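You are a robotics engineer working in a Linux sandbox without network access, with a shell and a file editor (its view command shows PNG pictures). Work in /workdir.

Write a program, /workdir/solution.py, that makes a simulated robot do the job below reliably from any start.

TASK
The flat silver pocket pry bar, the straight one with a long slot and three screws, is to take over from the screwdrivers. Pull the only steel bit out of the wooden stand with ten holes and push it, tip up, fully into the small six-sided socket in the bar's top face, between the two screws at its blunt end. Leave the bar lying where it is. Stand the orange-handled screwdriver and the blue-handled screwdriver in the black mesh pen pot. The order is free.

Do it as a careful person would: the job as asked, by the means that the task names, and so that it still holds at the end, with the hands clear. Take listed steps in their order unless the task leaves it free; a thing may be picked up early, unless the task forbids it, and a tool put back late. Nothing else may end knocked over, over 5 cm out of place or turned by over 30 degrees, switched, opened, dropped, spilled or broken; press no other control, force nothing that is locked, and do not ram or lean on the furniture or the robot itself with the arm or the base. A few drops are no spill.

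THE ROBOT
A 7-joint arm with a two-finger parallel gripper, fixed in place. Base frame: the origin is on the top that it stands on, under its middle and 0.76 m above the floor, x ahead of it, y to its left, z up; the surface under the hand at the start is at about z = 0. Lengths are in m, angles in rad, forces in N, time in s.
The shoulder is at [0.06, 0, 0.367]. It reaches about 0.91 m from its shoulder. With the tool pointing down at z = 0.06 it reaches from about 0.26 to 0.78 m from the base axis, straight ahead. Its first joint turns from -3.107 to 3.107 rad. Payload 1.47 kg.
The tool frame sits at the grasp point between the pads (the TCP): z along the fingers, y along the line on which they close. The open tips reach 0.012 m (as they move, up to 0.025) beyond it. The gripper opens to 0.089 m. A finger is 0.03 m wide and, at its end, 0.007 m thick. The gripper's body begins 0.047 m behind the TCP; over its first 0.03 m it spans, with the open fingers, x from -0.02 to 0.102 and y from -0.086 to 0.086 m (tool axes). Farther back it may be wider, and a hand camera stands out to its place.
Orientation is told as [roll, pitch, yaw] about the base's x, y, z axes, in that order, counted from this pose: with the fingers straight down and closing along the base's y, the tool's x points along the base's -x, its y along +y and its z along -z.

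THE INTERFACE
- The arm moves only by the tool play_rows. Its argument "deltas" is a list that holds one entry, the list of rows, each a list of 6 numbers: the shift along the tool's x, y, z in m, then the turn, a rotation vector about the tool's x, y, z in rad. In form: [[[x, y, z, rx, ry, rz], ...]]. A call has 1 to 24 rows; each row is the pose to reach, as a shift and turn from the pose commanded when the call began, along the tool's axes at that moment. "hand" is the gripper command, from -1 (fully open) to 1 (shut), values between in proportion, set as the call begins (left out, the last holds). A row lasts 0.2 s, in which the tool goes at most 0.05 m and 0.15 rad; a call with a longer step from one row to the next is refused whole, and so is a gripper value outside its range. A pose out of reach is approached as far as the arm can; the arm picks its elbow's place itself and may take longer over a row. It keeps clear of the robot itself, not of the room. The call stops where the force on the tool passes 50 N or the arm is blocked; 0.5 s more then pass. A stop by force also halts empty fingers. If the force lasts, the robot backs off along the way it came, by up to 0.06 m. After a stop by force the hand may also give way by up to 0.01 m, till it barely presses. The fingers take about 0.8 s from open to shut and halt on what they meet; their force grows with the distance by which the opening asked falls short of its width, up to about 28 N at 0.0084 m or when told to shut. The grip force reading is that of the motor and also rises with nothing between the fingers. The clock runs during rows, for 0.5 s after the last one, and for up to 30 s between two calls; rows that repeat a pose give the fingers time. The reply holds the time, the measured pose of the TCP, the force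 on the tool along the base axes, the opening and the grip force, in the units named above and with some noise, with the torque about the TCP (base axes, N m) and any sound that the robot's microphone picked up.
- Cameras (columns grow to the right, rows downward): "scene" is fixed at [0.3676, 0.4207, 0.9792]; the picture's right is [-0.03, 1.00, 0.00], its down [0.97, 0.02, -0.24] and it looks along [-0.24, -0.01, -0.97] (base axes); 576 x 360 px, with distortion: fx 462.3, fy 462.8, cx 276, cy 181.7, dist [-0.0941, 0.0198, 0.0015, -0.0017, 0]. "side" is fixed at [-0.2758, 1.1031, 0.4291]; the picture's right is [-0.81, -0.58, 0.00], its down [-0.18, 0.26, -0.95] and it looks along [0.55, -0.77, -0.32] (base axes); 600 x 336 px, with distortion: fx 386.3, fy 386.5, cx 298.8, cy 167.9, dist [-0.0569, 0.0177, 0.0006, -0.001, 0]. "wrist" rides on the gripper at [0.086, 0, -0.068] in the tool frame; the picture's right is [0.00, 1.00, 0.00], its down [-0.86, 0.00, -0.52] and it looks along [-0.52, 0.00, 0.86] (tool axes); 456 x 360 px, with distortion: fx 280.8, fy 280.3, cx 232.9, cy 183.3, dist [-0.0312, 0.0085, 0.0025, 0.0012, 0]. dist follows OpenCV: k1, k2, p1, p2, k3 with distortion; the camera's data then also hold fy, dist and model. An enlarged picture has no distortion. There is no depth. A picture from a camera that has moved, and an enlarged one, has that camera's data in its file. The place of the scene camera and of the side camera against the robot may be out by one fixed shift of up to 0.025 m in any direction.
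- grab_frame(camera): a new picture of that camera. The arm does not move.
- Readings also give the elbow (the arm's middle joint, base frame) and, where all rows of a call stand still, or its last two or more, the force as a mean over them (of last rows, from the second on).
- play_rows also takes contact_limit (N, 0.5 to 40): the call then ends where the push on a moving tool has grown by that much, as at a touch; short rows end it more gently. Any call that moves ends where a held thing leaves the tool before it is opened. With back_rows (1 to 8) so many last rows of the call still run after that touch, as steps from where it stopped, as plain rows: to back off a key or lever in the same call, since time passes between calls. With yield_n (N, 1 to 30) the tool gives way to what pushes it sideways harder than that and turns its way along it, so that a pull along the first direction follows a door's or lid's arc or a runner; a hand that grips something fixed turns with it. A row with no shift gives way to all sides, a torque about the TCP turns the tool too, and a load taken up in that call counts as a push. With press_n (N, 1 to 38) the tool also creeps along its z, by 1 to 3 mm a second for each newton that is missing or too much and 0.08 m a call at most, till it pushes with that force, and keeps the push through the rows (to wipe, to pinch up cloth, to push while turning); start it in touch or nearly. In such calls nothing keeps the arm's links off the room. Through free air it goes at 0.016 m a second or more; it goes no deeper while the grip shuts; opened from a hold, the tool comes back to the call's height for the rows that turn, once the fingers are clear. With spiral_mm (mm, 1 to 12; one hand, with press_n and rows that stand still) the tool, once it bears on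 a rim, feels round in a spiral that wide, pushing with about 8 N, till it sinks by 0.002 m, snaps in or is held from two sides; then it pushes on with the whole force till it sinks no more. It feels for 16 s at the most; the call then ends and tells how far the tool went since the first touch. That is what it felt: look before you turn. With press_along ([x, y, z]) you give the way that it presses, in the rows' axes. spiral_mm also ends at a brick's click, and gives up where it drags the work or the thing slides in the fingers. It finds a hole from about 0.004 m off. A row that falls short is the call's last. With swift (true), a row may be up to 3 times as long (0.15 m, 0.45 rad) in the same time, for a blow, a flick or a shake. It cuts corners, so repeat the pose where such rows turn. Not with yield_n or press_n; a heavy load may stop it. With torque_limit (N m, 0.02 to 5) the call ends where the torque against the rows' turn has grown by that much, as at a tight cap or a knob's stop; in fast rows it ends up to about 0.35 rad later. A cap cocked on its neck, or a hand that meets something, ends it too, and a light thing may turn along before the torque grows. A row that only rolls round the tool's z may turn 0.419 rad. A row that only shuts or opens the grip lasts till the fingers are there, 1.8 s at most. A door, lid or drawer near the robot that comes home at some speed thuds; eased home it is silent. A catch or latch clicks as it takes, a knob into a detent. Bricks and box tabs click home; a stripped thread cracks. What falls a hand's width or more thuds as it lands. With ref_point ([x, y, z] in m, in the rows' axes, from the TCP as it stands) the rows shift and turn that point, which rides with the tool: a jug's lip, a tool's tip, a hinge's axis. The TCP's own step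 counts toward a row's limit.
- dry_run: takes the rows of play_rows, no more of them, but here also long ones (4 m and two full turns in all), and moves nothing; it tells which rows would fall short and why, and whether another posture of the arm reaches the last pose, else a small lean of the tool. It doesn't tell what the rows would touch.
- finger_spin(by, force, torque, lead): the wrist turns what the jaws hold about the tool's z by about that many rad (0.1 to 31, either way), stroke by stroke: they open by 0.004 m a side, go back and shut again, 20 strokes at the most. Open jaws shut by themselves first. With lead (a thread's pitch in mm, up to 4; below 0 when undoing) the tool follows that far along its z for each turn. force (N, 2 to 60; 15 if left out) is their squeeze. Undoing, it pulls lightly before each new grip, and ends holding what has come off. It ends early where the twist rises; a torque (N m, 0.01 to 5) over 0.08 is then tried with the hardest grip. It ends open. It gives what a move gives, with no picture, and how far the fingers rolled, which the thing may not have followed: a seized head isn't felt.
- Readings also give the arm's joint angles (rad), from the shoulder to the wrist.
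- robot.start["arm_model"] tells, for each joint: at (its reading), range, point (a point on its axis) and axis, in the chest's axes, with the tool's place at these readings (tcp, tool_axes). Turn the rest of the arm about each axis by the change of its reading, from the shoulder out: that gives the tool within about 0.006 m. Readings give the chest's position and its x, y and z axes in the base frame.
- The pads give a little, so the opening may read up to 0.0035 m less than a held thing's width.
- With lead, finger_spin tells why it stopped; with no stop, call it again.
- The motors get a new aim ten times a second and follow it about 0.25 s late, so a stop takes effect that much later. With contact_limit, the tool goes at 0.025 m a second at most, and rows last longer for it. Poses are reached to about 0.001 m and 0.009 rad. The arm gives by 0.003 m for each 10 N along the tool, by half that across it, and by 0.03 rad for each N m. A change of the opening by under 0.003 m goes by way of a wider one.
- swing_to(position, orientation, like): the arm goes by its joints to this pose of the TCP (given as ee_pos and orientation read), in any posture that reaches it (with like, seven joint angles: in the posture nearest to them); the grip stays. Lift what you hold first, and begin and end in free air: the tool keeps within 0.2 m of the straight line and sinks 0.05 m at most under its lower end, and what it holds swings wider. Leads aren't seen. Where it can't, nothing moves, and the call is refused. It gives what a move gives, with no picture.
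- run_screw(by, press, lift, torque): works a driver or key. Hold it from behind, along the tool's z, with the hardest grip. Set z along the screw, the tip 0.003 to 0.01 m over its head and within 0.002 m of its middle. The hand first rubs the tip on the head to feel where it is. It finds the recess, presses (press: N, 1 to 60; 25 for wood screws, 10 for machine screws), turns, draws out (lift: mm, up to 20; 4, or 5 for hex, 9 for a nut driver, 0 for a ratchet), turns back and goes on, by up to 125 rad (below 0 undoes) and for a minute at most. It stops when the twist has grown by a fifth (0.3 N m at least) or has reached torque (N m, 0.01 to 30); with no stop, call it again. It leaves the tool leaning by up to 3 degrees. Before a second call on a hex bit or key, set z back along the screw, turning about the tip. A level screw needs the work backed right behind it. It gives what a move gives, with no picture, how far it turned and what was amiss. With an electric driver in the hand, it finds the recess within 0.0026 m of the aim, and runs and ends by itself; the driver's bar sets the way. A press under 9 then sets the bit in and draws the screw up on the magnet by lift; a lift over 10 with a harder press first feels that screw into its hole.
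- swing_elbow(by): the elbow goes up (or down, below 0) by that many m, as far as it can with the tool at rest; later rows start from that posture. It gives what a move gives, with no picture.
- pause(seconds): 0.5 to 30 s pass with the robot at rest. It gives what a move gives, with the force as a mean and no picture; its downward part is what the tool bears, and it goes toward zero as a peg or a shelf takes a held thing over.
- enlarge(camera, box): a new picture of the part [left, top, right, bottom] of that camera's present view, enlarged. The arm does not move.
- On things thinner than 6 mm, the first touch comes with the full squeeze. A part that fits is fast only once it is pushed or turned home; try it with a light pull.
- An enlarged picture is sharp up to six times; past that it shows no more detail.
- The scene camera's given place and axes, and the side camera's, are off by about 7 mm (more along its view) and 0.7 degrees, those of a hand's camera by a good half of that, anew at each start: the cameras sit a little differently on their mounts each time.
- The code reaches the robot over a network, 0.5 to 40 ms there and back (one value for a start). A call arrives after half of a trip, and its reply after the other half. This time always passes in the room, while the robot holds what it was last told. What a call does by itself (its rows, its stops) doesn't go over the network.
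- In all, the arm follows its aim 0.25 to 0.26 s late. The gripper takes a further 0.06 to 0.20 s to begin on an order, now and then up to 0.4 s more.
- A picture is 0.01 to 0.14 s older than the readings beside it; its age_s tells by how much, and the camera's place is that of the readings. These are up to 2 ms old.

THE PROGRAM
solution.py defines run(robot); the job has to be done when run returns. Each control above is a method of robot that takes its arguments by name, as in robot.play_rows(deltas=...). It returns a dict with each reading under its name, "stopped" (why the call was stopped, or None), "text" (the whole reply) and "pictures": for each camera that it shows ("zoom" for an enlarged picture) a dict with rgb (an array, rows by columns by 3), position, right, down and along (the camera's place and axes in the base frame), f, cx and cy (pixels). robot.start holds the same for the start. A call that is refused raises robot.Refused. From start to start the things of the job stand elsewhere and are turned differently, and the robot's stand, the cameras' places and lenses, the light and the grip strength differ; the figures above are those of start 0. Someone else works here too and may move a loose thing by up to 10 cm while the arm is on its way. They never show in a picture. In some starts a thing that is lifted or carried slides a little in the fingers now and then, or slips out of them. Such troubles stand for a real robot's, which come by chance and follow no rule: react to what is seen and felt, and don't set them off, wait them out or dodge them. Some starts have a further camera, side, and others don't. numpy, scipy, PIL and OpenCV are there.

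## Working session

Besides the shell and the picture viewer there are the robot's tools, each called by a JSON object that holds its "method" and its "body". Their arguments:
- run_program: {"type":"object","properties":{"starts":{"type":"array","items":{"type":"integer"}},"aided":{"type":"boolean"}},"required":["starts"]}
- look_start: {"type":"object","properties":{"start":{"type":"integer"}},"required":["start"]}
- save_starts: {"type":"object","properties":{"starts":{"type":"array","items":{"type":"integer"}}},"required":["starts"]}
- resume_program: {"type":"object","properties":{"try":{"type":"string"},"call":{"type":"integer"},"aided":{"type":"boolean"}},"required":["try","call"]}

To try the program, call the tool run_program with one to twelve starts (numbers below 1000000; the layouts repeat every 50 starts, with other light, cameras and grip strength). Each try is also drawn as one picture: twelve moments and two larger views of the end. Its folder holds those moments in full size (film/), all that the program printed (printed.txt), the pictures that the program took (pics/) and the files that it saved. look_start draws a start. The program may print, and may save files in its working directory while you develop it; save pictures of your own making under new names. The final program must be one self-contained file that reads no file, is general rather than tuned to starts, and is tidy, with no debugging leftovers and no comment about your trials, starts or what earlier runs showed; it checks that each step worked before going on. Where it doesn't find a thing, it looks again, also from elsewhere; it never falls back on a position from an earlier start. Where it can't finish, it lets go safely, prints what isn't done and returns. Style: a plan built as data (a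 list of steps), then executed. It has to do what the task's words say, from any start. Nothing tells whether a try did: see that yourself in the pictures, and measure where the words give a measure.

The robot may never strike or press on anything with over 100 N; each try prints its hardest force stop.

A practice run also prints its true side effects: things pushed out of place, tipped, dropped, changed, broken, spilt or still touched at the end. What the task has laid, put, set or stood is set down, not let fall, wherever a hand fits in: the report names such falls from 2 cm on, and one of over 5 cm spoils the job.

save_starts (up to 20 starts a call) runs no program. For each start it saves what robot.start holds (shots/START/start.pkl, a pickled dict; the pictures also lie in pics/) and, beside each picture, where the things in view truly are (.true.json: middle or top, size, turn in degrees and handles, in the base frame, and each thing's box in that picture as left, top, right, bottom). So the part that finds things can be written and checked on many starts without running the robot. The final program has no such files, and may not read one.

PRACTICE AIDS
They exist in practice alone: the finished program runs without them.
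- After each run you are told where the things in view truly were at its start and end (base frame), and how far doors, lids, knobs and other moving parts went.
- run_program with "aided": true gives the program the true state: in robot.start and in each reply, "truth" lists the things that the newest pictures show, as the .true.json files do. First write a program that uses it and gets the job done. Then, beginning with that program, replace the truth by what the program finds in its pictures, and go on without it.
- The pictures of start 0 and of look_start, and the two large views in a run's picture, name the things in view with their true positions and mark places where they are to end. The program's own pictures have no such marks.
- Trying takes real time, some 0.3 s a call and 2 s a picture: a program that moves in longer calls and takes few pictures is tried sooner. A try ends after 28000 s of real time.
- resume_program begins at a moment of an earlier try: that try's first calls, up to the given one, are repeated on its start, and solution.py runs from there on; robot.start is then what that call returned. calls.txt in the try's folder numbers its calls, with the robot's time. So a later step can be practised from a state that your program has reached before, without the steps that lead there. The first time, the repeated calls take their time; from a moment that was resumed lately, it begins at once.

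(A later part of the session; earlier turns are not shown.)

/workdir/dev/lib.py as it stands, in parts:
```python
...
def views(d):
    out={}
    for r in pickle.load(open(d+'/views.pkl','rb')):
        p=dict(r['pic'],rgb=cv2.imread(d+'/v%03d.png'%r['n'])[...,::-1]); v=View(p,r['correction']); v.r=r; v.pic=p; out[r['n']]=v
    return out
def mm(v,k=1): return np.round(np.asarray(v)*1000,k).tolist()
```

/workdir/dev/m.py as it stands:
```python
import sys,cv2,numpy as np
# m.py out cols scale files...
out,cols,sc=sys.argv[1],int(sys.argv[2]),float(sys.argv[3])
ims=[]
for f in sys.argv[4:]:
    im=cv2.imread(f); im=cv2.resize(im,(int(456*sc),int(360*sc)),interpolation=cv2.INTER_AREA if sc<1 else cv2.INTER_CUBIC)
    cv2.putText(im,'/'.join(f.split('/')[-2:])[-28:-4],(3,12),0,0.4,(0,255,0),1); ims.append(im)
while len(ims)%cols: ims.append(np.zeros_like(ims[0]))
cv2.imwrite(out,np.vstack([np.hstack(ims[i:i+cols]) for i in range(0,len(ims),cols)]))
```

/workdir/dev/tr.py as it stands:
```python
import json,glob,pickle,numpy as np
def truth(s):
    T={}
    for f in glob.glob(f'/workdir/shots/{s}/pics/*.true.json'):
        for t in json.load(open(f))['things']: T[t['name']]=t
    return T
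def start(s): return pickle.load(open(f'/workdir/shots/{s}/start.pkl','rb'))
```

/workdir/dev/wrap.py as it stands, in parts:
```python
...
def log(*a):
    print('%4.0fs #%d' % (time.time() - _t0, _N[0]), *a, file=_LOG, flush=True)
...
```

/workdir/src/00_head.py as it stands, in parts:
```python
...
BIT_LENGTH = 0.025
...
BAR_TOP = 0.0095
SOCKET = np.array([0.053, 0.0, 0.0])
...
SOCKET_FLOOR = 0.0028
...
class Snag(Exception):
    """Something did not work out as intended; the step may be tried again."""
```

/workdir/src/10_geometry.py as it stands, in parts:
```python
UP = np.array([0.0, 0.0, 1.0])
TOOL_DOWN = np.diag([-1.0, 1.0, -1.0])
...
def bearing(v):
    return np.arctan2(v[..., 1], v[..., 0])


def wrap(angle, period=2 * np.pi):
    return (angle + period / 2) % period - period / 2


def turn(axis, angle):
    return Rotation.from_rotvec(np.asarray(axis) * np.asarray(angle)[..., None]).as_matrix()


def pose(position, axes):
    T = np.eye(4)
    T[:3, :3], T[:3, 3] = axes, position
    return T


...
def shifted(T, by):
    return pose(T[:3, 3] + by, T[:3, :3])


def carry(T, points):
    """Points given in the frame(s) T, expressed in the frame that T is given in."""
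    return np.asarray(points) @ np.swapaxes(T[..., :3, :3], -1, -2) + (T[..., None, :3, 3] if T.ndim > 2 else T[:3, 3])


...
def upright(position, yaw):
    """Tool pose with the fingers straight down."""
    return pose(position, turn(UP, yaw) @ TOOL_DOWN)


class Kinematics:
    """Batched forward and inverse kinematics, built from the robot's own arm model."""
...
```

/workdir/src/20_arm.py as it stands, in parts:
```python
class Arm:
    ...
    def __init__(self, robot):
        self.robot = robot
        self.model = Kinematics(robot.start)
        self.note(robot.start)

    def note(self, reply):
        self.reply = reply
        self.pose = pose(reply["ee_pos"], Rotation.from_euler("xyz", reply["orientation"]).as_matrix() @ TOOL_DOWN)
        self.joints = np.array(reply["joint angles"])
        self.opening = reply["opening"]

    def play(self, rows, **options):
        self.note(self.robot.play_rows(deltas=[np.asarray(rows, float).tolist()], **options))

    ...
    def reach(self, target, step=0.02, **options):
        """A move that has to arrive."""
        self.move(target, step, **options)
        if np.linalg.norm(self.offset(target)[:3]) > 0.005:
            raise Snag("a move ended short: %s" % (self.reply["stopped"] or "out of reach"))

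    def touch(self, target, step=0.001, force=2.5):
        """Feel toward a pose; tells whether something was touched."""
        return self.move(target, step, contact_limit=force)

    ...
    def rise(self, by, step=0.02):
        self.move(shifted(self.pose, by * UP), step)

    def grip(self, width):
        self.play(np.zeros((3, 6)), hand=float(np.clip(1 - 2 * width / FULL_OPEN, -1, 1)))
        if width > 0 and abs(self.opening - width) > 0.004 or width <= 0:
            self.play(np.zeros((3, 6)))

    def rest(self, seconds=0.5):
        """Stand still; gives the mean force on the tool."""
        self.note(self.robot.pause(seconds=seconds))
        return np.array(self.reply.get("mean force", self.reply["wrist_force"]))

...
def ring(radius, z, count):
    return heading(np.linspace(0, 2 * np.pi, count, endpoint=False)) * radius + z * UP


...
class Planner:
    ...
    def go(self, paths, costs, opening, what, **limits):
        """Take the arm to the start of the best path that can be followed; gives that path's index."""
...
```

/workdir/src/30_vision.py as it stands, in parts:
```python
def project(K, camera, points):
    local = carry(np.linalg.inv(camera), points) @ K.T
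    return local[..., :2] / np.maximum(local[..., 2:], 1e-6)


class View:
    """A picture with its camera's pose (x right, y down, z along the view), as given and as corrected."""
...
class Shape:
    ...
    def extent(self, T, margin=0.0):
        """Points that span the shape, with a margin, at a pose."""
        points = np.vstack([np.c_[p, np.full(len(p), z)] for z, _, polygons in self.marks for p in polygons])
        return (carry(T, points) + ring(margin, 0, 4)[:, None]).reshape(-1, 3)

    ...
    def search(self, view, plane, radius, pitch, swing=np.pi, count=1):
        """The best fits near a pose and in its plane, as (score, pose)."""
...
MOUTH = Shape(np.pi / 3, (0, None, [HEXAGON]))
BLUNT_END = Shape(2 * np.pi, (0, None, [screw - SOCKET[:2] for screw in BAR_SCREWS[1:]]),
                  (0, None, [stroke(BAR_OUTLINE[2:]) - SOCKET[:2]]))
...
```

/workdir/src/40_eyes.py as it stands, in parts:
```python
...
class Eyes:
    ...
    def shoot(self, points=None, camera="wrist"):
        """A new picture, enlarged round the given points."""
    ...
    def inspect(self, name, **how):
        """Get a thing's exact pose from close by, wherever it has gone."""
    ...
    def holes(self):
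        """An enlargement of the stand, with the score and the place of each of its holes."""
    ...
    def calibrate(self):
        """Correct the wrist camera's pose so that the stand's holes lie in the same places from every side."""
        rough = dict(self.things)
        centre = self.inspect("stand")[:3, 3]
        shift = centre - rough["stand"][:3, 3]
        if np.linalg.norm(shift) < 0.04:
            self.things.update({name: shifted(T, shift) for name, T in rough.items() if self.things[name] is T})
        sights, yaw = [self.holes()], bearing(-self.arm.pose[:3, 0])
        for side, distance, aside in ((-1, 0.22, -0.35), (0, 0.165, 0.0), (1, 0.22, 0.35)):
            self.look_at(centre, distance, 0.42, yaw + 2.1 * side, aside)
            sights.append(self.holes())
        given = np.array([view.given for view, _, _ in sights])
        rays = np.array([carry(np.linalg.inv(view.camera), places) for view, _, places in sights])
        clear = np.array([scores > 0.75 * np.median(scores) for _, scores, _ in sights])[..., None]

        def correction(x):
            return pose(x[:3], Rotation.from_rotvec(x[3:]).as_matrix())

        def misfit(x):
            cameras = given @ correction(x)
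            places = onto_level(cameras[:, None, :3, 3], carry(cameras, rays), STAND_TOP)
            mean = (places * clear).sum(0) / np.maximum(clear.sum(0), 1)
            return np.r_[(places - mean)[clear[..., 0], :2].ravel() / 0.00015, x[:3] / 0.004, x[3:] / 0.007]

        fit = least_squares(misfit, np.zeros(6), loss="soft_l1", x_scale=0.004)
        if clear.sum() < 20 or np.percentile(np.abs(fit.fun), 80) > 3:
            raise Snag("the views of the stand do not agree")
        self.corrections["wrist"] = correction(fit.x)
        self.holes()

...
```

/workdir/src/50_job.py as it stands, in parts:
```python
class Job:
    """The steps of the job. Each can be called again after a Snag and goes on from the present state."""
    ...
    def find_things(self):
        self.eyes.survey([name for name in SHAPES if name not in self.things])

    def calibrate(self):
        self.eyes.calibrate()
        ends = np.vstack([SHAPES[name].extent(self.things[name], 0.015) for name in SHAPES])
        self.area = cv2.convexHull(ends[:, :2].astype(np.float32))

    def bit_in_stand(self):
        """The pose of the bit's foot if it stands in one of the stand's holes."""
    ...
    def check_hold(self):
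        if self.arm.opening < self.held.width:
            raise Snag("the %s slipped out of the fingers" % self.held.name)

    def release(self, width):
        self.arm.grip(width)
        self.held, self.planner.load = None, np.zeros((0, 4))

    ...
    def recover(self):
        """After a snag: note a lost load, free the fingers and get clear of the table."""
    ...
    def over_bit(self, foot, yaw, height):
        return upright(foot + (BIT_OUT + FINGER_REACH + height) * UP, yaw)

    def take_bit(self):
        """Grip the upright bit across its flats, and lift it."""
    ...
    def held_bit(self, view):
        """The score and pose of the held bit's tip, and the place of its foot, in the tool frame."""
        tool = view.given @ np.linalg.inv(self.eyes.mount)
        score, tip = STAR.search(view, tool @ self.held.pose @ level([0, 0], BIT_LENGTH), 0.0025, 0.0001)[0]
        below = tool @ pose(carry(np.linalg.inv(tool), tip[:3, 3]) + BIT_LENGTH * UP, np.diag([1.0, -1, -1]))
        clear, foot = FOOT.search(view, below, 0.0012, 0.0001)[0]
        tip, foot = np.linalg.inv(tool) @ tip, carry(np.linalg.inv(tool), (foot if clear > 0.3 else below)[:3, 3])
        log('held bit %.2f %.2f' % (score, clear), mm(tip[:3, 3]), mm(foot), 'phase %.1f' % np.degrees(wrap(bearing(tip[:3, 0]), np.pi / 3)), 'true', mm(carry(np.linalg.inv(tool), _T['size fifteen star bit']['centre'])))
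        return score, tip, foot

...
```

```bash
cd /workdir; for s in 0 6 9; do echo "== $s"; grep -E "RES|held bit|SNAG" runs/014_start$s/log.txt | cut -c1-200 | head -60; done; grep -A14 -m1 "RES moved" runs/014_start9/log.txt | cut -c1-250
```

```text
== 0
  80s #21 held bit 0.57 0.02 [-0.8, 0.1, 10.3] [-0.8, 0.1, 35.3] phase 0.8 true [-0.2, 0.1, 22.7]
  83s #21 SNAG a swing was stopped: the held thing left the tool; the commanded pose is now the measured one
== 6
  79s #19 held bit 0.49 0.02 [-0.5, -0.4, 9.7] [-0.5, -0.4, 34.7] phase 0.7 true [1.0, -1.3, 21.7]
  87s #20 RES moved [-1.1, -0.8, 0.0] -0.1
  87s #20 held bit 0.59 0.72 [-0.5, -0.4, 9.7] [-0.3, -0.7, 34.7] phase 0.5 true [0.3, -1.8, 21.9]
 102s #20 RES steps [0, 0] IN cos 0.5 
      RES touch [-2.5, -0.5, 0.3] F [-0.1, 0.2, 1.4] 
      RES slid [1.6, -0.3, 0.4] F [0.6, -0.2, 0.3] 
      RES sunk [0.9, 0.3, -0.8] F [0.3, 0.3, 1.1] 
      RES sunk [1.6, -0.5, -0.6] F [0.3, -0.6, 0.8] 
      RES sunk [2.1, -0.3, -2.6] F [0.7, -0.5, 0.4] 
      RES straight [2.3, -0.9, -2.6] F [-0.4, -0.3, 0.1] 
      RES end [2.0, -1.0, -6.6] F [-0.1, 0.0, 0.3]
 105s #20 RES lifted False [ 0.16  0.04 -0.95] [-0.002, 0.024]
 406s #88 SNAG not found: bar
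== 9
  77s #19 held bit 0.68 0.02 [-1.4, 1.0, 9.6] [-1.4, 1.0, 34.6] phase -0.6 true [-0.8, 0.9, 21.5]
  85s #20 RES moved [-1.4, -0.8, 0.0] 0.0
  85s #20 held bit 0.72 0.79 [-1.4, 0.9, 9.6] [-0.9, 0.4, 34.6] phase -0.4 true [-0.1, 0.6, 20.9]
  98s #20 RES steps [0, 0] OUT cos 1.0 
      RES touch [-1.8, -0.1, 0.8] F [-0.3, -0.4, 0.6] 
      RES slid [2.0, 0.1, 0.9] F [-0.8, -0.4, 3.7] 
      RES sunk [1.9, 0.0, 0.8] F [-0.4, -0.1, 0.4] 
      RES sunk [2.4, -0.0, 0.4] F [-0.3, 0.1, 0.4] 
      RES sunk [2.7, -0.1, 0.2] F [-0.3, -0.0, 0.7] 
      RES straight [3.2, -0.3, 0.3] F [-0.2, 0.6, 0.8] 
      RES end [3.5, -0.1, 0.0] F [-0.1, 0.1, -0.2]
 100s #20 RES lifted False [-0.12  0.23  0.02] [0.0, 0.007]
 104s #21 RES moved [2.2, 1.8, 0.0] 0.0
 104s #21 held bit 0.70 0.88 [-1.4, 0.9, 9.6] [-0.8, 0.5, 34.6] phase -0.7 true [-0.2, 1.3, 21.2]
 115s #21 RES press [0, 0] OUT cos 1.0 
      RES touch [-1.6, -0.4, 0.8] F [0.4, 0.9, 1.0] 
      RES slid [1.0, -0.7, 0.9] F [-1.4, 0.3, 2.4] 
      RES straight [2.0, -0.3, -0.3] F [0.4, -0.1, -0.2] 
      RES end [2.0, -0.2, -0.4] F [-0.4, 0.8, 0.3]
 117s #21 RES lifted False [-0.36 -0.14 -0.17] [0.0, 0.007]
 120s #22 RES moved [2.6, 1.6, 0.0] -0.0
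 120s #22 held bit 0.64 0.85 [-1.3, 0.8, 9.6] [-0.8, 0.5, 34.6] phase 0.4 true [-0.6, 0.4, 21.3]
 133s #22 RES steps [0.0, 1.0] IN cos 1.0 
      RES touch [-2.4, 0.9, 0.1] F [-0.6, 0.1, 1.6] 
      RES slid [0.4, 1.2, -1.0] F [-0.7, -0.6, 0.1] 
      RES sunk [0.4, 1.0, -1.3] F [0.3, 0.3, 0.5] 
      RES sunk [0.8, 1.5, 0.1] F [0.7, -0.6, -0.8] 
      RES sunk [2.6, 0.6, -4.1] F [1.8, -0.1, -0.1] 
      RES straight [2.2, 0.9, -2.8] F [-0.2, -0.2, 0.2] 
      RES end [1.7, 1.4, -6.7] F [-0.2, -0.2, 0.1]
 136s #22 RES lifted False [ 0.02 -0.36 -1.49] [0.008, 0.021]
 442s #89 SNAG not found: bar
  85s #20 RES moved [-1.4, -0.8, 0.0] 0.0
  85s #20 S STAR wrist 20 r=0.0025 p=0.0001 | 0.72 [474.8, 309.7, 58.3] 133.0
  85s #20 S FOOT wrist 20 r=0.0012 p=0.0001 | 0.79 [475.7, 309.7, 33.3] -47.4
  85s #20 held bit 0.72 0.79 [-1.4, 0.9, 9.6] [-0.9, 0.4, 34.6] phase -0.4 true [-0.1, 0.6, 20.9]
  87s #20    play_rows {} t=71.7 [480.5, 312.9, 51.5] w=5.4 F [0.4, -0.2, 0.4] 
  88s #20    play_rows {} t=72.8 [480.2, 312.9, 44.7] w=5.4 F [0.9, 0.2, 0.7] 
  89s #20    play_rows {'contact_limit': 1.5} t=74.3 [480.8, 313.3, 43.3] w=5.4 F [0.1, -0.5, 0.6] stopped in row 5: the force on the tool changed by as much as was asked; the commanded pos
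  90s #20    play_rows {} t=76.4 [483.5, 316.1, 43.3] w=5.4 F [-0.3, -0.8, 3.7] 
  91s #20    play_rows {'contact_limit': 1.5} t=77.5 [483.4, 316.0, 43.3] w=5.4 F [-0.2, -0.3, 0.4] stopped in row 3: the force on the tool changed by as much as was asked; the commanded pos
  93s #20    play_rows {} t=78.8 [480.8, 313.8, 43.9] w=5.4 F [0.0, -0.8, 0.4] 
  94s #20    play_rows {'contact_limit': 1.5} t=80.0 [481.4, 314.1, 43.7] w=5.4 F [-0.3, -0.1, 0.4] stopped in row 3: the force on the tool changed by as much as was asked; the commanded pos
  95s #20    play_rows {} t=81.3 [478.9, 311.6, 45.8] w=5.4 F [-0.5, 0.1, 0.2] 
  96s #20    play_rows {'contact_limit': 1.5} t=83.1 [479.1, 312.0, 44.1] w=5.4 F [-0.2, -0.2, 0.7] stopped in row 6: the force on the tool changed by as much as was asked; the commanded pos
  98s #20    play_rows {} t=84.4 [477.2, 309.6, 44.4] w=5.4 F [-0.5, 0.3, 0.8] 
  98s #20    play_rows {'contact_limit': 3.0} t=85.5 [477.3, 309.9, 44.1] w=5.4 F [-0.1, 0.0, -0.2] stopped in row 3: the force on the tool changed by as much as was asked; the commanded pos
```

```bash
cd /workdir; sed -n '52,100p' runs/014_start9/calls.txt | tr '\n' ';'; cat > solution.py <<'EOF'
import cv2, numpy as np, pickle
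def run(robot):
    print(robot.start.keys())
    robot.pause(seconds=0.5)
    r = robot.enlarge(camera='wrist', box=[195, 190, 271, 250])
    cv2.imwrite('c.png', r['pictures']['zoom']['rgb'][..., ::-1])
    pickle.dump({k: v for k, v in r.items()}, open('c.pkl', 'wb'))
EOF
```

```text
52 66.6 s swing_to;53 66.6 s dry_run;54 68.7 s play_rows;55 69.7 s pause;56 69.7 s enlarge;57 71.7 s play_rows;58 72.8 s play_rows;59 74.3 s play_rows;60 76.4 s play_rows;61 77.5 s play_rows;62 78.8 s play_rows;63 80.0 s play_rows;64 81.3 s play_rows;65 83.1 s play_rows;66 84.4 s play_rows;67 85.5 s play_rows;68 87.6 s play_rows;69 88.6 s pause;70 89.7 s play_rows;71 90.8 s pause;72 90.8 s enlarge;73 92.8 s play_rows;74 93.7 s play_rows;75 94.6 s play_rows;76 95.6 s play_rows;77 96.5 s play_rows;78 98.1 s play_rows;79 101.0 s play_rows;80 104.7 s play_rows;81 105.7 s play_rows;82 107.6 s play_rows;83 108.6 s pause;84 109.5 s play_rows;85 110.5 s pause;86 110.6 s enlarge;87 112.7 s play_rows;88 113.6 s play_rows;89 116.2 s play_rows;90 118.3 s play_rows;91 119.3 s play_rows;92 120.6 s play_rows;93 121.8 s play_rows;94 123.1 s play_rows;95 125.3 s play_rows;96 126.6 s play_rows;97 129.3 s play_rows;98 131.3 s play_rows;99 132.3 s pause;100 133.6 s play_rows;
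```

{"method": "resume_program", "body": {"try": "014_start9", "call": 59}}

```text
start 9: the program ran to its end; ended at 75 s after 2 calls; force stops 0; side effects: bit t15 is still touched; picture: runs/015_start9/film.png
truly, at the start (base frame, m): size fifteen star bit middle [0.234, 0.261, 0.023], turned -45.0 degrees; pry bar side socket top [0.473, 0.308, 0.003], turned -137.0 degrees; cross screwdriver middle [0.636, 0.386, 0.011], turned -149.0 degrees; pen pot middle [0.409, 0.108, 0.049], turned -120.0 degrees; flat screwdriver middle [0.495, 0.233, 0.011], turned 42.0 degrees; bit stand middle [0.243, 0.252, 0.01], turned -135.0 degrees; cross bit middle [0.417, 0.256, 0.006], turned -137.0 degrees; pry bar cover plate middle [0.444, 0.28, 0.008], turned -137.0 degrees; flat bit middle [0.443, 0.28, 0.006], turned -137.0 degrees; pocket pry bar middle [0.435, 0.272, 0.004], turned -137.0 degrees
truly, at the end (base frame, m): size fifteen star bit middle [0.477, 0.308, 0.023], turned 42.0 degrees; pry bar side socket top [0.473, 0.308, 0.003], turned -137.0 degrees; cross screwdriver middle [0.636, 0.386, 0.011], turned -149.0 degrees; pen pot middle [0.409, 0.108, 0.049], turned -120.0 degrees; flat screwdriver middle [0.495, 0.233, 0.011], turned 42.0 degrees; socket-end screw middle [0.48, 0.314, 0.007], turned -137.0 degrees; notch screw middle [0.462, 0.296, 0.007], turned -137.0 degrees; pry bar cover plate middle [0.444, 0.28, 0.008], turned -137.0 degrees; flat bit middle [0.443, 0.28, 0.006], turned -137.0 degrees; pocket pry bar middle [0.435, 0.272, 0.004], turned -137.0 degrees; cross bit middle [0.417, 0.256, 0.006], turned -137.0 degrees; tip-end screw middle [0.399, 0.239, 0.007], turned -137.0 degrees; bit stand middle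 [0.244, 0.252, 0.01], turned -135.0 degrees; bunch of keys middle [0.667, 0.096, 0.003], turned -105.0 degrees; wallet middle [0.781, 0.167, 0.009], turned -128.0 degrees; wristwatch middle [0.526, -0.017, 0.005], turned -138.0 degrees
dict_keys(['stopped', 'text', 'clock', 'ee_pos', 'orientation', 'wrist_force', 'wrist_torque', 'opening', 'gripper_force', 'joint angles', 'elbow', "joints allow a turn about the tool's z of", 'chest position', 'chest axes', 'stopped in row 4', 'pictures', 'arm_model'])
```

```bash
cd /workdir; python3 dev/m.py dev/v.png 2 2 runs/014_start9/v020.png runs/015_start9/c.png
```

```text
(no output)
```

View /workdir/dev/v.png

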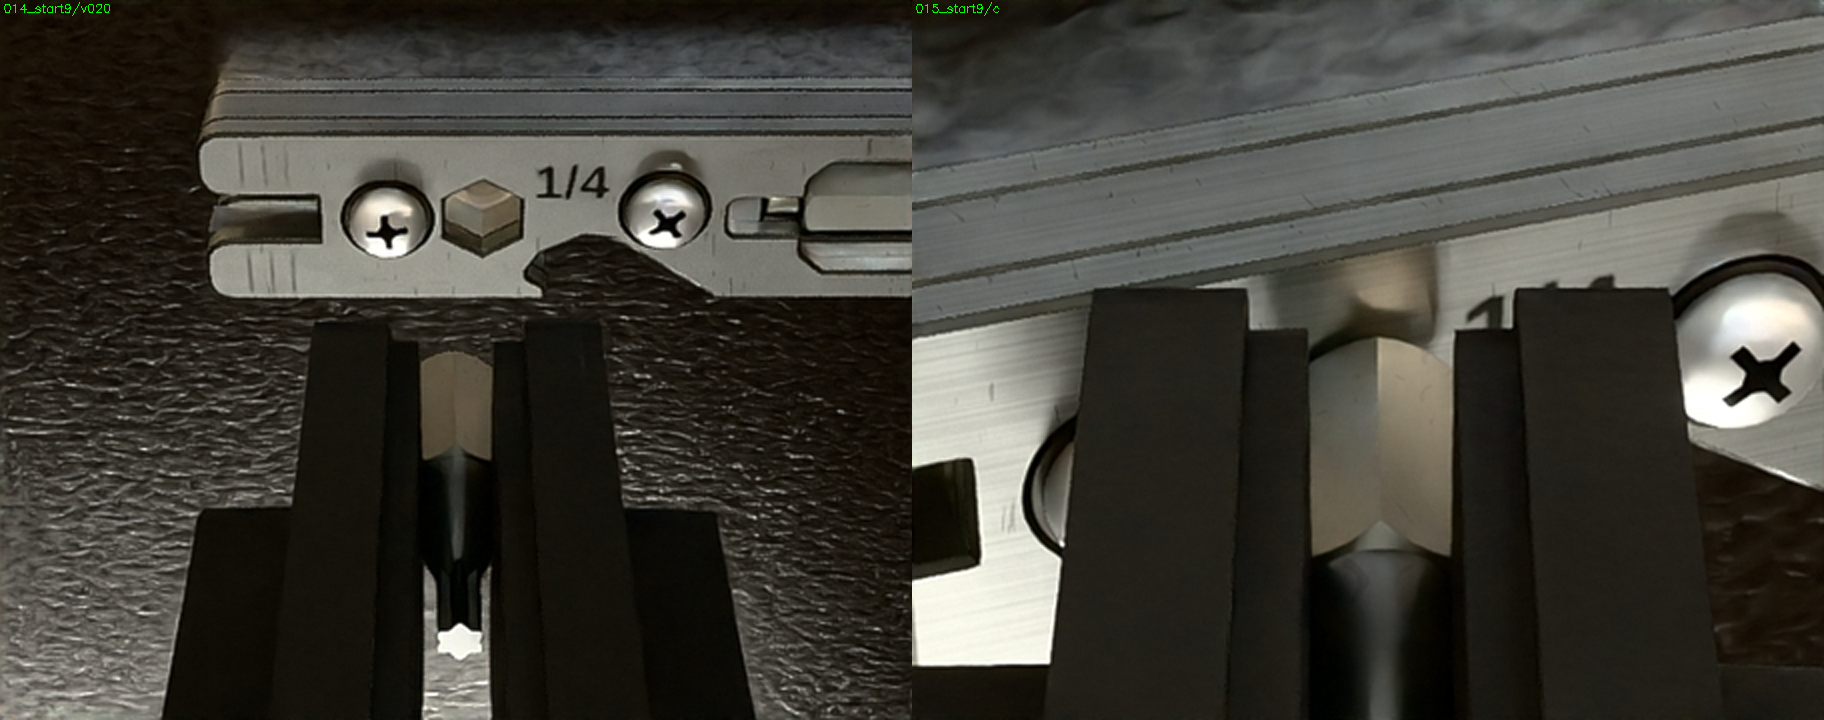

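```bash
cd /workdir; grep -E "BLUNT|MOUTH" runs/014_start9/log.txt | head -2; cat > dev/t6.py <<'EOF'
exec(open('/workdir/dev/lib.py').read())
V=views('runs/014_start9'); v=V[20]
r=pickle.load(open('runs/015_start9/c.pkl','rb')); c=View(r['pictures']['zoom'],v.r['correction'])
tool=pose(r["ee_pos"], Rotation.from_euler("xyz", r["orientation"]).as_matrix() @ TOOL_DOWN)
print(mm(v.r['correction'][:3,3]), mm(Rotation.from_matrix(v.r['correction'][:3,:3]).as_rotvec()))
print('mount', mm((np.linalg.inv(tool)@c.given)[:3,3]), mm((np.linalg.inv(v.r['tool'])@v.given)[:3,3]))
s,end=BLUNT_END.search(v,v.r['things']['bar']@pose(SOCKET,np.eye(3)),0.005,0.0002,0.04)[0]
s2,m=MOUTH.search(v,end,0.0006,0.00012,0.0)[0]
print(s,s2,mm(end[:3,3]),mm(m[:3,3]))
s3,e2=BLUNT_END.search(c,end,0.004,0.0002,0.0)[0]; print(s3,mm(e2[:3,3]), 'shift in tool', mm((e2[:3,3]-end[:3,3])@tool[:3,:3]))
foot=np.array([-0.9,0.4,34.6])/1000
ims=[]
for w,T in ((v,v.r['tool']),(c,tool)):
    im=cv2.resize(w.rgb.astype(np.uint8)[...,::-1],None,fx=2,fy=2)
    def dr(P,col): cv2.polylines(im,[np.rint((project(w.K,w.camera,P)*2+0.5)*16).astype(np.int32)],True,col,1,cv2.LINE_AA,4)
    dr(MOUTH.extent(m)[:6],(0,0,255))
    for z,_,ps in BLUNT_END.marks:
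        for p in ps: dr(carry(end,np.c_[p,np.zeros(len(p))]),(0,255,0))
    for h in (0,0.0125): dr(carry(T,foot+ring(0.00367,-h,6)),(255,128,0))
    ims.append(im)
cv2.imwrite('dev/v.png',np.hstack(ims))
EOF
python3 dev/t6.py
```

```text
  85s #20 S BLUNT_END wrist 20 r=0.005 p=0.0002 | 0.61 [473.7, 308.1, 9.5] 42.9
  85s #20 S MOUTH wrist 20 r=0.0006 p=0.00012 | 0.86 [473.6, 308.2, 9.5] 42.5Traceback (most recent call last):
  File "/workdir/dev/t6.py", line 4, in <module>
    tool=pose(r["ee_pos"], Rotation.from_euler("xyz", r["orientation"]).as_matrix() @ TOOL_DOWN)
              ~^^^^^^^^^^
KeyError: 'ee_pos'
```

View /workdir/dev/v.png

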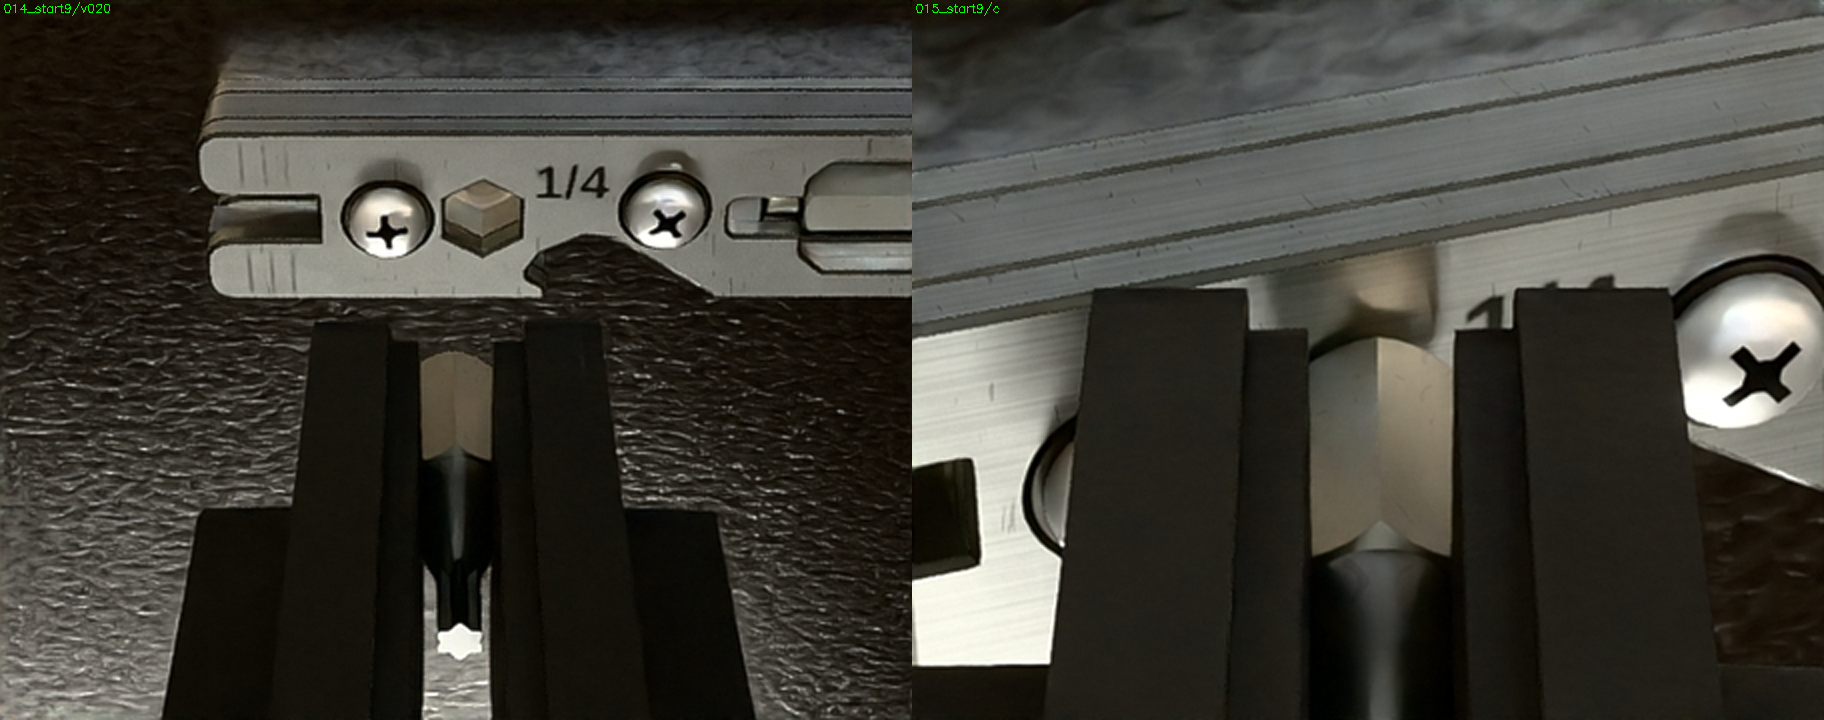

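```bash
cd /workdir; sed -i 's|^tool=pose.*|tool=c.given@np.linalg.inv(np.linalg.inv(v.r["tool"])@v.given); print(r.keys(), mm(tool[:3,3]))|' dev/t6.py; python3 dev/t6.py
```

```text
dict_keys(['stopped', 'text', '5.98 times; it has an f, cx and cy of its own', 'pictures']) [481.2, 313.7, 44.3]
[0.1, 2.0, 3.8] [-1.0, -1.8, -0.4]
mount [86.7, -0.4, -67.2] [86.7, -0.4, -67.2]
0.613716185092926 0.8608266115188599 [473.7, 308.1, 9.5] [473.6, 308.2, 9.5]
0.2132163941860199 [473.5, 308.4, 9.5] shift in tool [-0.4, 0.0, 0.0]
```

View /workdir/dev/v.png

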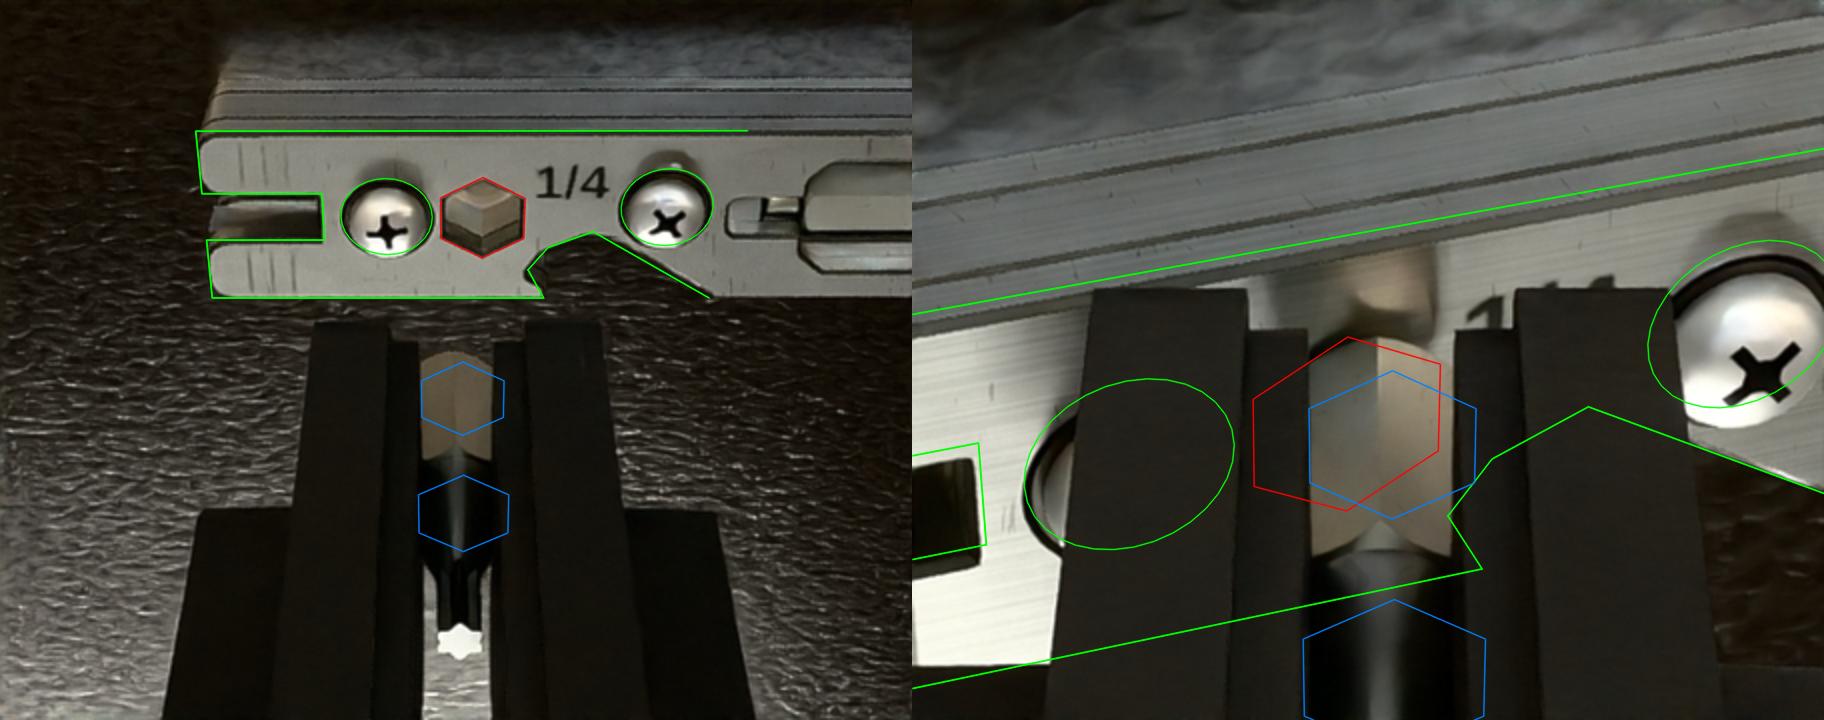

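```bash
cd /workdir; cat > dev/t7.py <<'EOF'
exec(open('/workdir/dev/lib.py').read())
for d in sys.argv[1:]:
    V=views(d); print(d)
    for n,v in V.items():
        if v.r['camera']=='wrist' and n<24:
            M=np.linalg.inv(v.r['tool'])@v.given
            print(n, v.r['caller'], mm(M[:3,3]), mm(M[:3,2]), mm(M[:3,0]), 'tool', mm(v.r['tool'][:3,3]), v.pic.get('age_s'))
EOF
python3 dev/t7.py runs/014_start9; python3 - <<'EOF'
exec(open('/workdir/dev/lib.py').read())
for k in (9,0,6):
    s=pickle.load(open('shots/%d/start.pkl'%k,'rb'))
    T=pose(s["ee_pos"], Rotation.from_euler("xyz", s["orientation"]).as_matrix() @ TOOL_DOWN)
    M=np.linalg.inv(T)@View(s['pictures']['wrist']).given
    print(k, s['ee_pos'], s['orientation'], mm(M[:3,3]), mm(M[:3,2]), mm(M[:3,0]), s['pictures']['wrist']['position'])
EOF
```

```text
runs/014_start9
7 refresh [85.8, 0.5, -67.6] [-517.5, -1.2, 855.7] [-0.0, 1000.0, 1.4] tool [283.0, 232.4, 225.7] 0.033
8 confirm [85.8, 0.5, -67.6] [-517.5, -1.1, 855.6] [-0.0, 1000.0, 1.3] tool [283.0, 232.4, 225.7] 0.032
9 holes [85.8, 0.5, -67.6] [-517.5, -1.1, 855.6] [-0.0, 1000.0, 1.3] tool [283.0, 232.4, 225.7] 0.028
10 holes [87.1, 0.3, -67.6] [-516.9, 0.2, 856.0] [0.2, 1000.0, -0.2] tool [303.0, 216.4, 140.4] 0.046
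11 holes [86.1, 0.2, -67.6] [-517.6, -0.3, 855.6] [0.8, 1000.0, 0.8] tool [258.7, 251.8, 101.4] 0.021
12 holes [86.6, -0.6, -67.8] [-517.4, -0.9, 855.8] [-1.2, 1000.0, 0.4] tool [303.6, 288.8, 140.9] 0.047
13 holes [86.6, -0.6, -67.8] [-517.4, -0.9, 855.8] [-1.1, 1000.0, 0.4] tool [303.6, 288.8, 140.9] 0.049
14 holes [86.4, -0.6, -67.5] [-515.9, 0.6, 856.6] [-0.6, 999.9, -1.0] tool [241.2, 267.7, 105.9] 0.037
15 star [86.4, -0.7, -67.6] [-515.9, 0.6, 856.7] [-0.6, 999.9, -1.1] tool [241.1, 267.6, 105.8] 0.037
16 refresh [86.0, -0.6, -67.6] [-516.4, -0.1, 856.4] [0.4, 1000.0, 0.3] tool [440.8, 308.5, 166.1] 0.052
17 confirm [86.1, -0.6, -67.5] [-516.4, 0.0, 856.3] [0.5, 1000.0, 0.2] tool [440.8, 308.5, 166.1] 0.043
18 star [86.9, -0.5, -67.6] [-517.7, 0.5, 855.6] [-0.1, 1000.0, -0.6] tool [233.6, 261.8, 74.7] 0.026
19 grip_bit [86.8, -0.7, -67.6] [-517.2, -0.2, 855.8] [-0.5, 1000.0, -0.1] tool [233.7, 261.9, 44.6] 0.052
20 attempt [86.7, -0.4, -67.2] [-517.3, 0.3, 855.9] [-0.3, 1000.0, -0.6] tool [475.2, 309.3, 68.4] 0.045
21 attempt [87.1, -0.3, -67.5] [-517.7, -0.3, 855.6] [-0.8, 1000.0, -0.1] tool [473.6, 309.2, 68.3] 0.046
22 attempt [86.8, -0.7, -67.4] [-516.6, -0.5, 856.3] [0.2, 1000.0, 0.7] tool [476.2, 309.8, 67.7] 0.024
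23 attempt [86.6, -0.4, -67.6] [-517.5, 0.1, 855.6] [-0.2, 1000.0, -0.3] tool [478.4, 311.7, 68.6] 0.038
9 [0.2331, 0.4104, 0.3405] [0.0, 0.0, 0.0] [85.8, 0.4, -67.7] [-517.1, -0.1, 855.9] [0.0, 1000.0, 0.1] [0.1473 0.4108 0.4082]
0 [-0.0598, 0.47, 0.339] [0.0, 0.0, 0.0] [85.8, 0.1, -67.5] [-516.1, 1.0, 856.5] [-0.3, 1000.0, -1.2] [-0.1456  0.4701  0.4065]
6 [0.3784, -0.1006, 0.4011] [0.0, 0.0, 0.0] [86.5, -0.6, -67.4] [-517.6, -1.1, 855.7] [1.2, 1000.0, 2.0] [ 0.2919 -0.1012  0.4685]
```

```bash
cd /workdir; cat > dev/t7.py <<'EOF'
exec(open('/workdir/dev/lib.py').read())
for d in sys.argv[1:]:
    R=[r for r in pickle.load(open(d+'/views.pkl','rb')) if r['camera']=='wrist']
    T=np.array([r['tool'] for r in R]); C=np.array([View(dict(r['pic'],rgb=np.zeros((2,2,3)))).given for r in R])
    A=np.vstack([np.c_[t[:3,:3],np.eye(3)] for t in T]); y=(C[:,:3,3]-T[:,:3,3]).ravel()
    x=np.linalg.lstsq(np.vstack([A,np.c_[np.zeros((3,3)),0.3*np.eye(3)]]),np.r_[y,0,0,0],rcond=None)[0]
    res=(A@x-y).reshape(-1,3)
    M=np.linalg.inv(T)@C; rv=(Rotation.from_matrix(M[:,:3,:3])*Rotation.from_matrix(M[0,:3,:3]).inv()).as_rotvec()
    print(d,len(R),'mount',mm(x[:3],2),'bias',mm(x[3:],2),'res sd',mm(res.std(0),2),'max',mm(np.abs(res).max(),2),'rot sd',mm(rv.std(0),2))
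EOF
python3 dev/t7.py runs/013_start* runs/014_start* runs/010_start*
```

```text
runs/013_start0 16 mount [86.62, -0.12, -67.52] bias [0.49, 0.19, 0.01] res sd [0.14, 0.12, 0.16] max 0.27 rot sd [1.04, 1.32, 0.86]
runs/013_start2 16 mount [86.56, 0.05, -67.66] bias [0.49, -0.33, -0.1] res sd [0.11, 0.15, 0.18] max 0.47 rot sd [0.86, 0.9, 0.4]
runs/013_start4 18 mount [86.51, 0.03, -68.0] bias [-0.2, 0.64, -0.46] res sd [0.18, 0.14, 0.17] max 0.34 rot sd [1.4, 1.27, 0.52]
runs/013_start6 14 mount [86.57, -0.12, -67.62] bias [-0.03, -0.63, -0.03] res sd [0.12, 0.1, 0.18] max 0.33 rot sd [1.47, 1.22, 0.49]
runs/013_start7 18 mount [86.51, -0.08, -67.87] bias [-0.26, -0.35, -0.35] res sd [0.14, 0.09, 0.14] max 0.37 rot sd [0.54, 0.9, 0.21]
runs/013_start9 17 mount [86.47, 0.01, -67.64] bias [0.63, 0.23, -0.09] res sd [0.08, 0.19, 0.16] max 0.42 rot sd [0.72, 0.46, 0.85]
runs/014_start0 15 mount [86.58, -0.11, -67.88] bias [0.44, 0.21, -0.37] res sd [0.13, 0.09, 0.18] max 0.29 rot sd [1.06, 1.06, 0.43]
runs/014_start6 46 mount [86.57, -0.02, -67.87] bias [-0.15, -0.51, -0.27] res sd [0.14, 0.15, 0.18] max 0.33 rot sd [0.93, 0.91, 0.49]
runs/014_start9 48 mount [86.62, -0.06, -68.22] bias [0.51, 0.32, -0.68] res sd [0.13, 0.22, 0.12] max 0.47 rot sd [0.65, 0.51, 0.56]
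runs/010_start0 22 mount [86.45, 0.02, -67.82] bias [0.35, 0.02, -0.21] res sd [0.39, 0.36, 0.27] max 1.05 rot sd [2.08, 1.6, 0.71]
runs/010_start20 6 mount [87.18, -0.74, -68.68] bias [0.44, -0.01, -1.0] res sd [0.23, 0.73, 0.16] max 1.25 rot sd [2.93, 1.73, 1.5]
runs/010_start5 4 mount [87.02, 0.51, -68.94] bias [-0.22, -0.38, -1.53] res sd [0.25, 0.38, 0.21] max 0.47 rot sd [0.75, 0.16, 1.09]
runs/010_start6 20 mount [86.66, 0.06, -67.64] bias [-0.1, -0.49, -0.26] res sd [0.23, 0.23, 0.21] max 0.73 rot sd [1.58, 1.14, 1.42]
```

```bash
cd /workdir; python3 - <<'EOF'
import re
p='src/20_arm.py'; s=open(p).read()
s=s.replace('''        self.model = Kinematics(robot.start)
        self.note(robot.start)''','''        self.model = Kinematics(robot.start)
        self.bias = np.zeros(3)     # from the position readings to the wrist camera's account of the same place
        self.note(robot.start)''')
s=s.replace('''        self.pose = pose(reply["ee_pos"], Rotation.from_euler("xyz", reply["orientation"]).as_matrix() @ TOOL_DOWN)''','''        self.pose = pose(reply["ee_pos"] + self.bias, Rotation.from_euler("xyz", reply["orientation"]).as_matrix() @ TOOL_DOWN)''')
open(p,'w').write(s)
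p='src/40_eyes.py'; s=open(p).read()
s=s.replace('''        sights, yaw = [self.holes()], bearing(-self.arm.pose[:3, 0])
''','''        sights, tools, yaw = [self.holes()], [self.arm.pose], bearing(-self.arm.pose[:3, 0])
''')
s=s.replace('''            sights.append(self.holes())
        given = np.array([view.given for view, _, _ in sights])
''','''            sights.append(self.holes())
            tools.append(self.arm.pose)
        given = np.array([view.given for view, _, _ in sights])
        self.align(np.array(tools), given)
''')
s=s.replace('''    def calibrate(self):
''','''    def align(self, tools, cameras):
        """Split the camera's offsets from the tool's readings into a part that turns with the hand and one that does not."""
        terms = np.vstack([np.c_[T[:3, :3], np.eye(3)[:, :2]] for T in tools])
        parts = np.linalg.lstsq(terms, (cameras - tools)[:, :3, 3].ravel(), rcond=None)[0]
        self.mount[:3, 3] = parts[:3]
        self.arm.bias[:2] += parts[3:]
        self.arm.note(self.arm.reply)

    def calibrate(self):
''')
open(p,'w').write(s)
p='src/50_job.py'; s=open(p).read()
s=s.replace("        tool = view.given @ np.linalg.inv(self.eyes.mount)\n","        tool = self.arm.pose\n")
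open(p,'w').write(s)
EOF
cat > dev/ex10.py <<'EOF'


def attempt(J, variant, err, theta=0.33, first=False):
    arm = J.arm
    bar = J.things["bar"]
    mouth, yaws = carry(bar, SOCKET), bearing(bar[:3, 1]) + np.arange(6) * np.pi / 3
    if first:
        paths = [[J.over_bit(mouth, yaw, h) for h in (0.042, 0.024, SOCKET_FLOOR - BAR_TOP)] for yaw in yaws]
        index = J.planner.go(paths, np.zeros(6), arm.opening, "the socket", without=("bar",))
    yaw = bearing(-arm.pose[:3, 0]); yaw += wrap(yaws[0] - yaw, np.pi / 3)
    arm.reach(J.over_bit(mouth, yaw, 0.024), 0.005)
    arm.rest(); J.check_hold()
    view = J.eyes.shoot(np.vstack([mouth + ring(0.02, 0, 8), carry(arm.pose @ J.held.pose, ring(0.007, BIT_LENGTH, 4))]))
    socket = J.socket(view)
    if socket is None: raise Snag('no socket')
    log('RES moved', mm(socket[:3, 3] - mouth), '%.1f' % np.degrees(wrap(bearing(socket[:3, 0]) - bearing(bar[:3, 0]))))
    score, tip, foot = J.held_bit(view)
    mouth = socket[:3, 3]
    yaw += wrap(bearing(socket[:3, 1]) - yaw, np.pi / 3)
    R0 = upright(np.zeros(3), yaw)[:3, :3]
    ahead = R0[:, 1] * np.sign(R0[:, 1] @ socket[:3, 0]); side = np.cross(UP, ahead)
    def at(p, lean):
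        R = turn(side, lean) @ R0
        return pose(p - R @ foot, R)
    def place(): return carry(arm.pose, foot) - mouth
    def state(tag):
        p = place()
        F = np.array(arm.reply['wrist_force'])
        return '%s %s F %s' % (tag, mm([p @ ahead, p @ side, p[2]]), np.round([F @ ahead, F @ side, F[2]], 1).tolist())
    def rows(shift, angle, n):
        R = arm.pose[:3, :3]
        return [np.r_[shift @ R, angle * side @ R] * (i + 1) / n for i in range(n)]
    def sink(limit, way=None):
        way = -UP if way is None else way
        arm.touch(shifted(arm.pose, way * max(place()[2] + limit, 0.0003) / -way[2]), 0.0005, 1.5)
    aim = mouth + ahead * err[0] + side * err[1]
    out = []
    if variant == 'peck':
        for k in range(5):
            arm.reach(at(aim + 0.0012 * UP, 0), 0.004)
            arm.aim(foot, aim, 0.0004, 4)
            pre = state('hover')
            sink(0.0035); out.append(pre + ' ' + state('peck'))
            if place()[2] < -0.002: break
    else:
        slope = np.tan(theta)
        start = aim - 0.003 * ahead + (0.003 * slope - 0.0001) * UP
        arm.reach(at(start + 0.008 * UP, theta), 0.005)
        arm.reach(at(start + 0.002 * UP, theta), 0.003)
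        arm.aim(foot, start, 0.0006, 3)
        sink(0.0); out.append(state('touch'))
        for k in range(3):
            arm.play(rows(0.0004 * UP, 0, 1))
            arm.play(rows((ahead - slope * UP * 0.7) * (0.004 if k == 0 else 0.0015), 0, 8)); out.append(state('slid'))
            sink(0.0035); out.append(state('sunk'))
            if place()[2] < -0.0014: break
        arm.play(rows(-0.0008 * UP, -theta / 2, 5), ref_point=foot.tolist()); out.append(state('half'))
        sink(0.0035); out.append(state('sunk'))
        arm.play(rows(0 * UP, -theta / 2, 5), ref_point=foot.tolist()); out.append(state('straight'))
        sink(0.0038); out.append(state('end'))
    depth = -place()[2]
    log('RES', variant, mm(err), 'IN' if depth > 0.0025 else 'OUT', 'cos %.1f' % (ahead @ socket[:3, 0]), *['\n      RES ' + o for o in out])
    before = arm.rest()
    arm.touch(shifted(arm.pose, 0.007 * UP), 0.001, 8.0)
    after = arm.rest()
    if after[2] < -0.6:
        log('RES latched', before, after); arm.touch(shifted(arm.pose, -0.012 * UP), 0.001, 4.0); J.release(0.018); arm.rise(0.05); raise Snag('latched')
    return depth > 0.0025


def run(robot):
    J = Job(robot); res = []
    try:
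        J.find_things(); J.calibrate(); log('RES bias', mm(J.arm.bias), mm(J.eyes.mount[:3, 3]))
        J.bit = J.bit_in_stand(); J.arm.grip(0.018); J.eyes.inspect("bar", distance=0.25); J.take_bit()
        for i, (variant, err) in enumerate([('peck', (0, 0)), ('tilt', (0, 0)), ('tilt', (0, 0.0008)), ('tilt', (0, -0.0008)), ('peck', (0, 0)), ('tilt', (-0.0008, 0)), ('tilt', (0.0008, 0))]):
            res.append(attempt(J, variant, np.array(err), first=i == 0))
    except Snag as e:
        print('SNAG', e); J.recover()
    print(res)
EOF
cat src/[0-5]*.py dev/ex10.py dev/wrap.py > solution.py; python3 -c "import ast;ast.parse(open('solution.py').read())"
```

```text
(no output)
```

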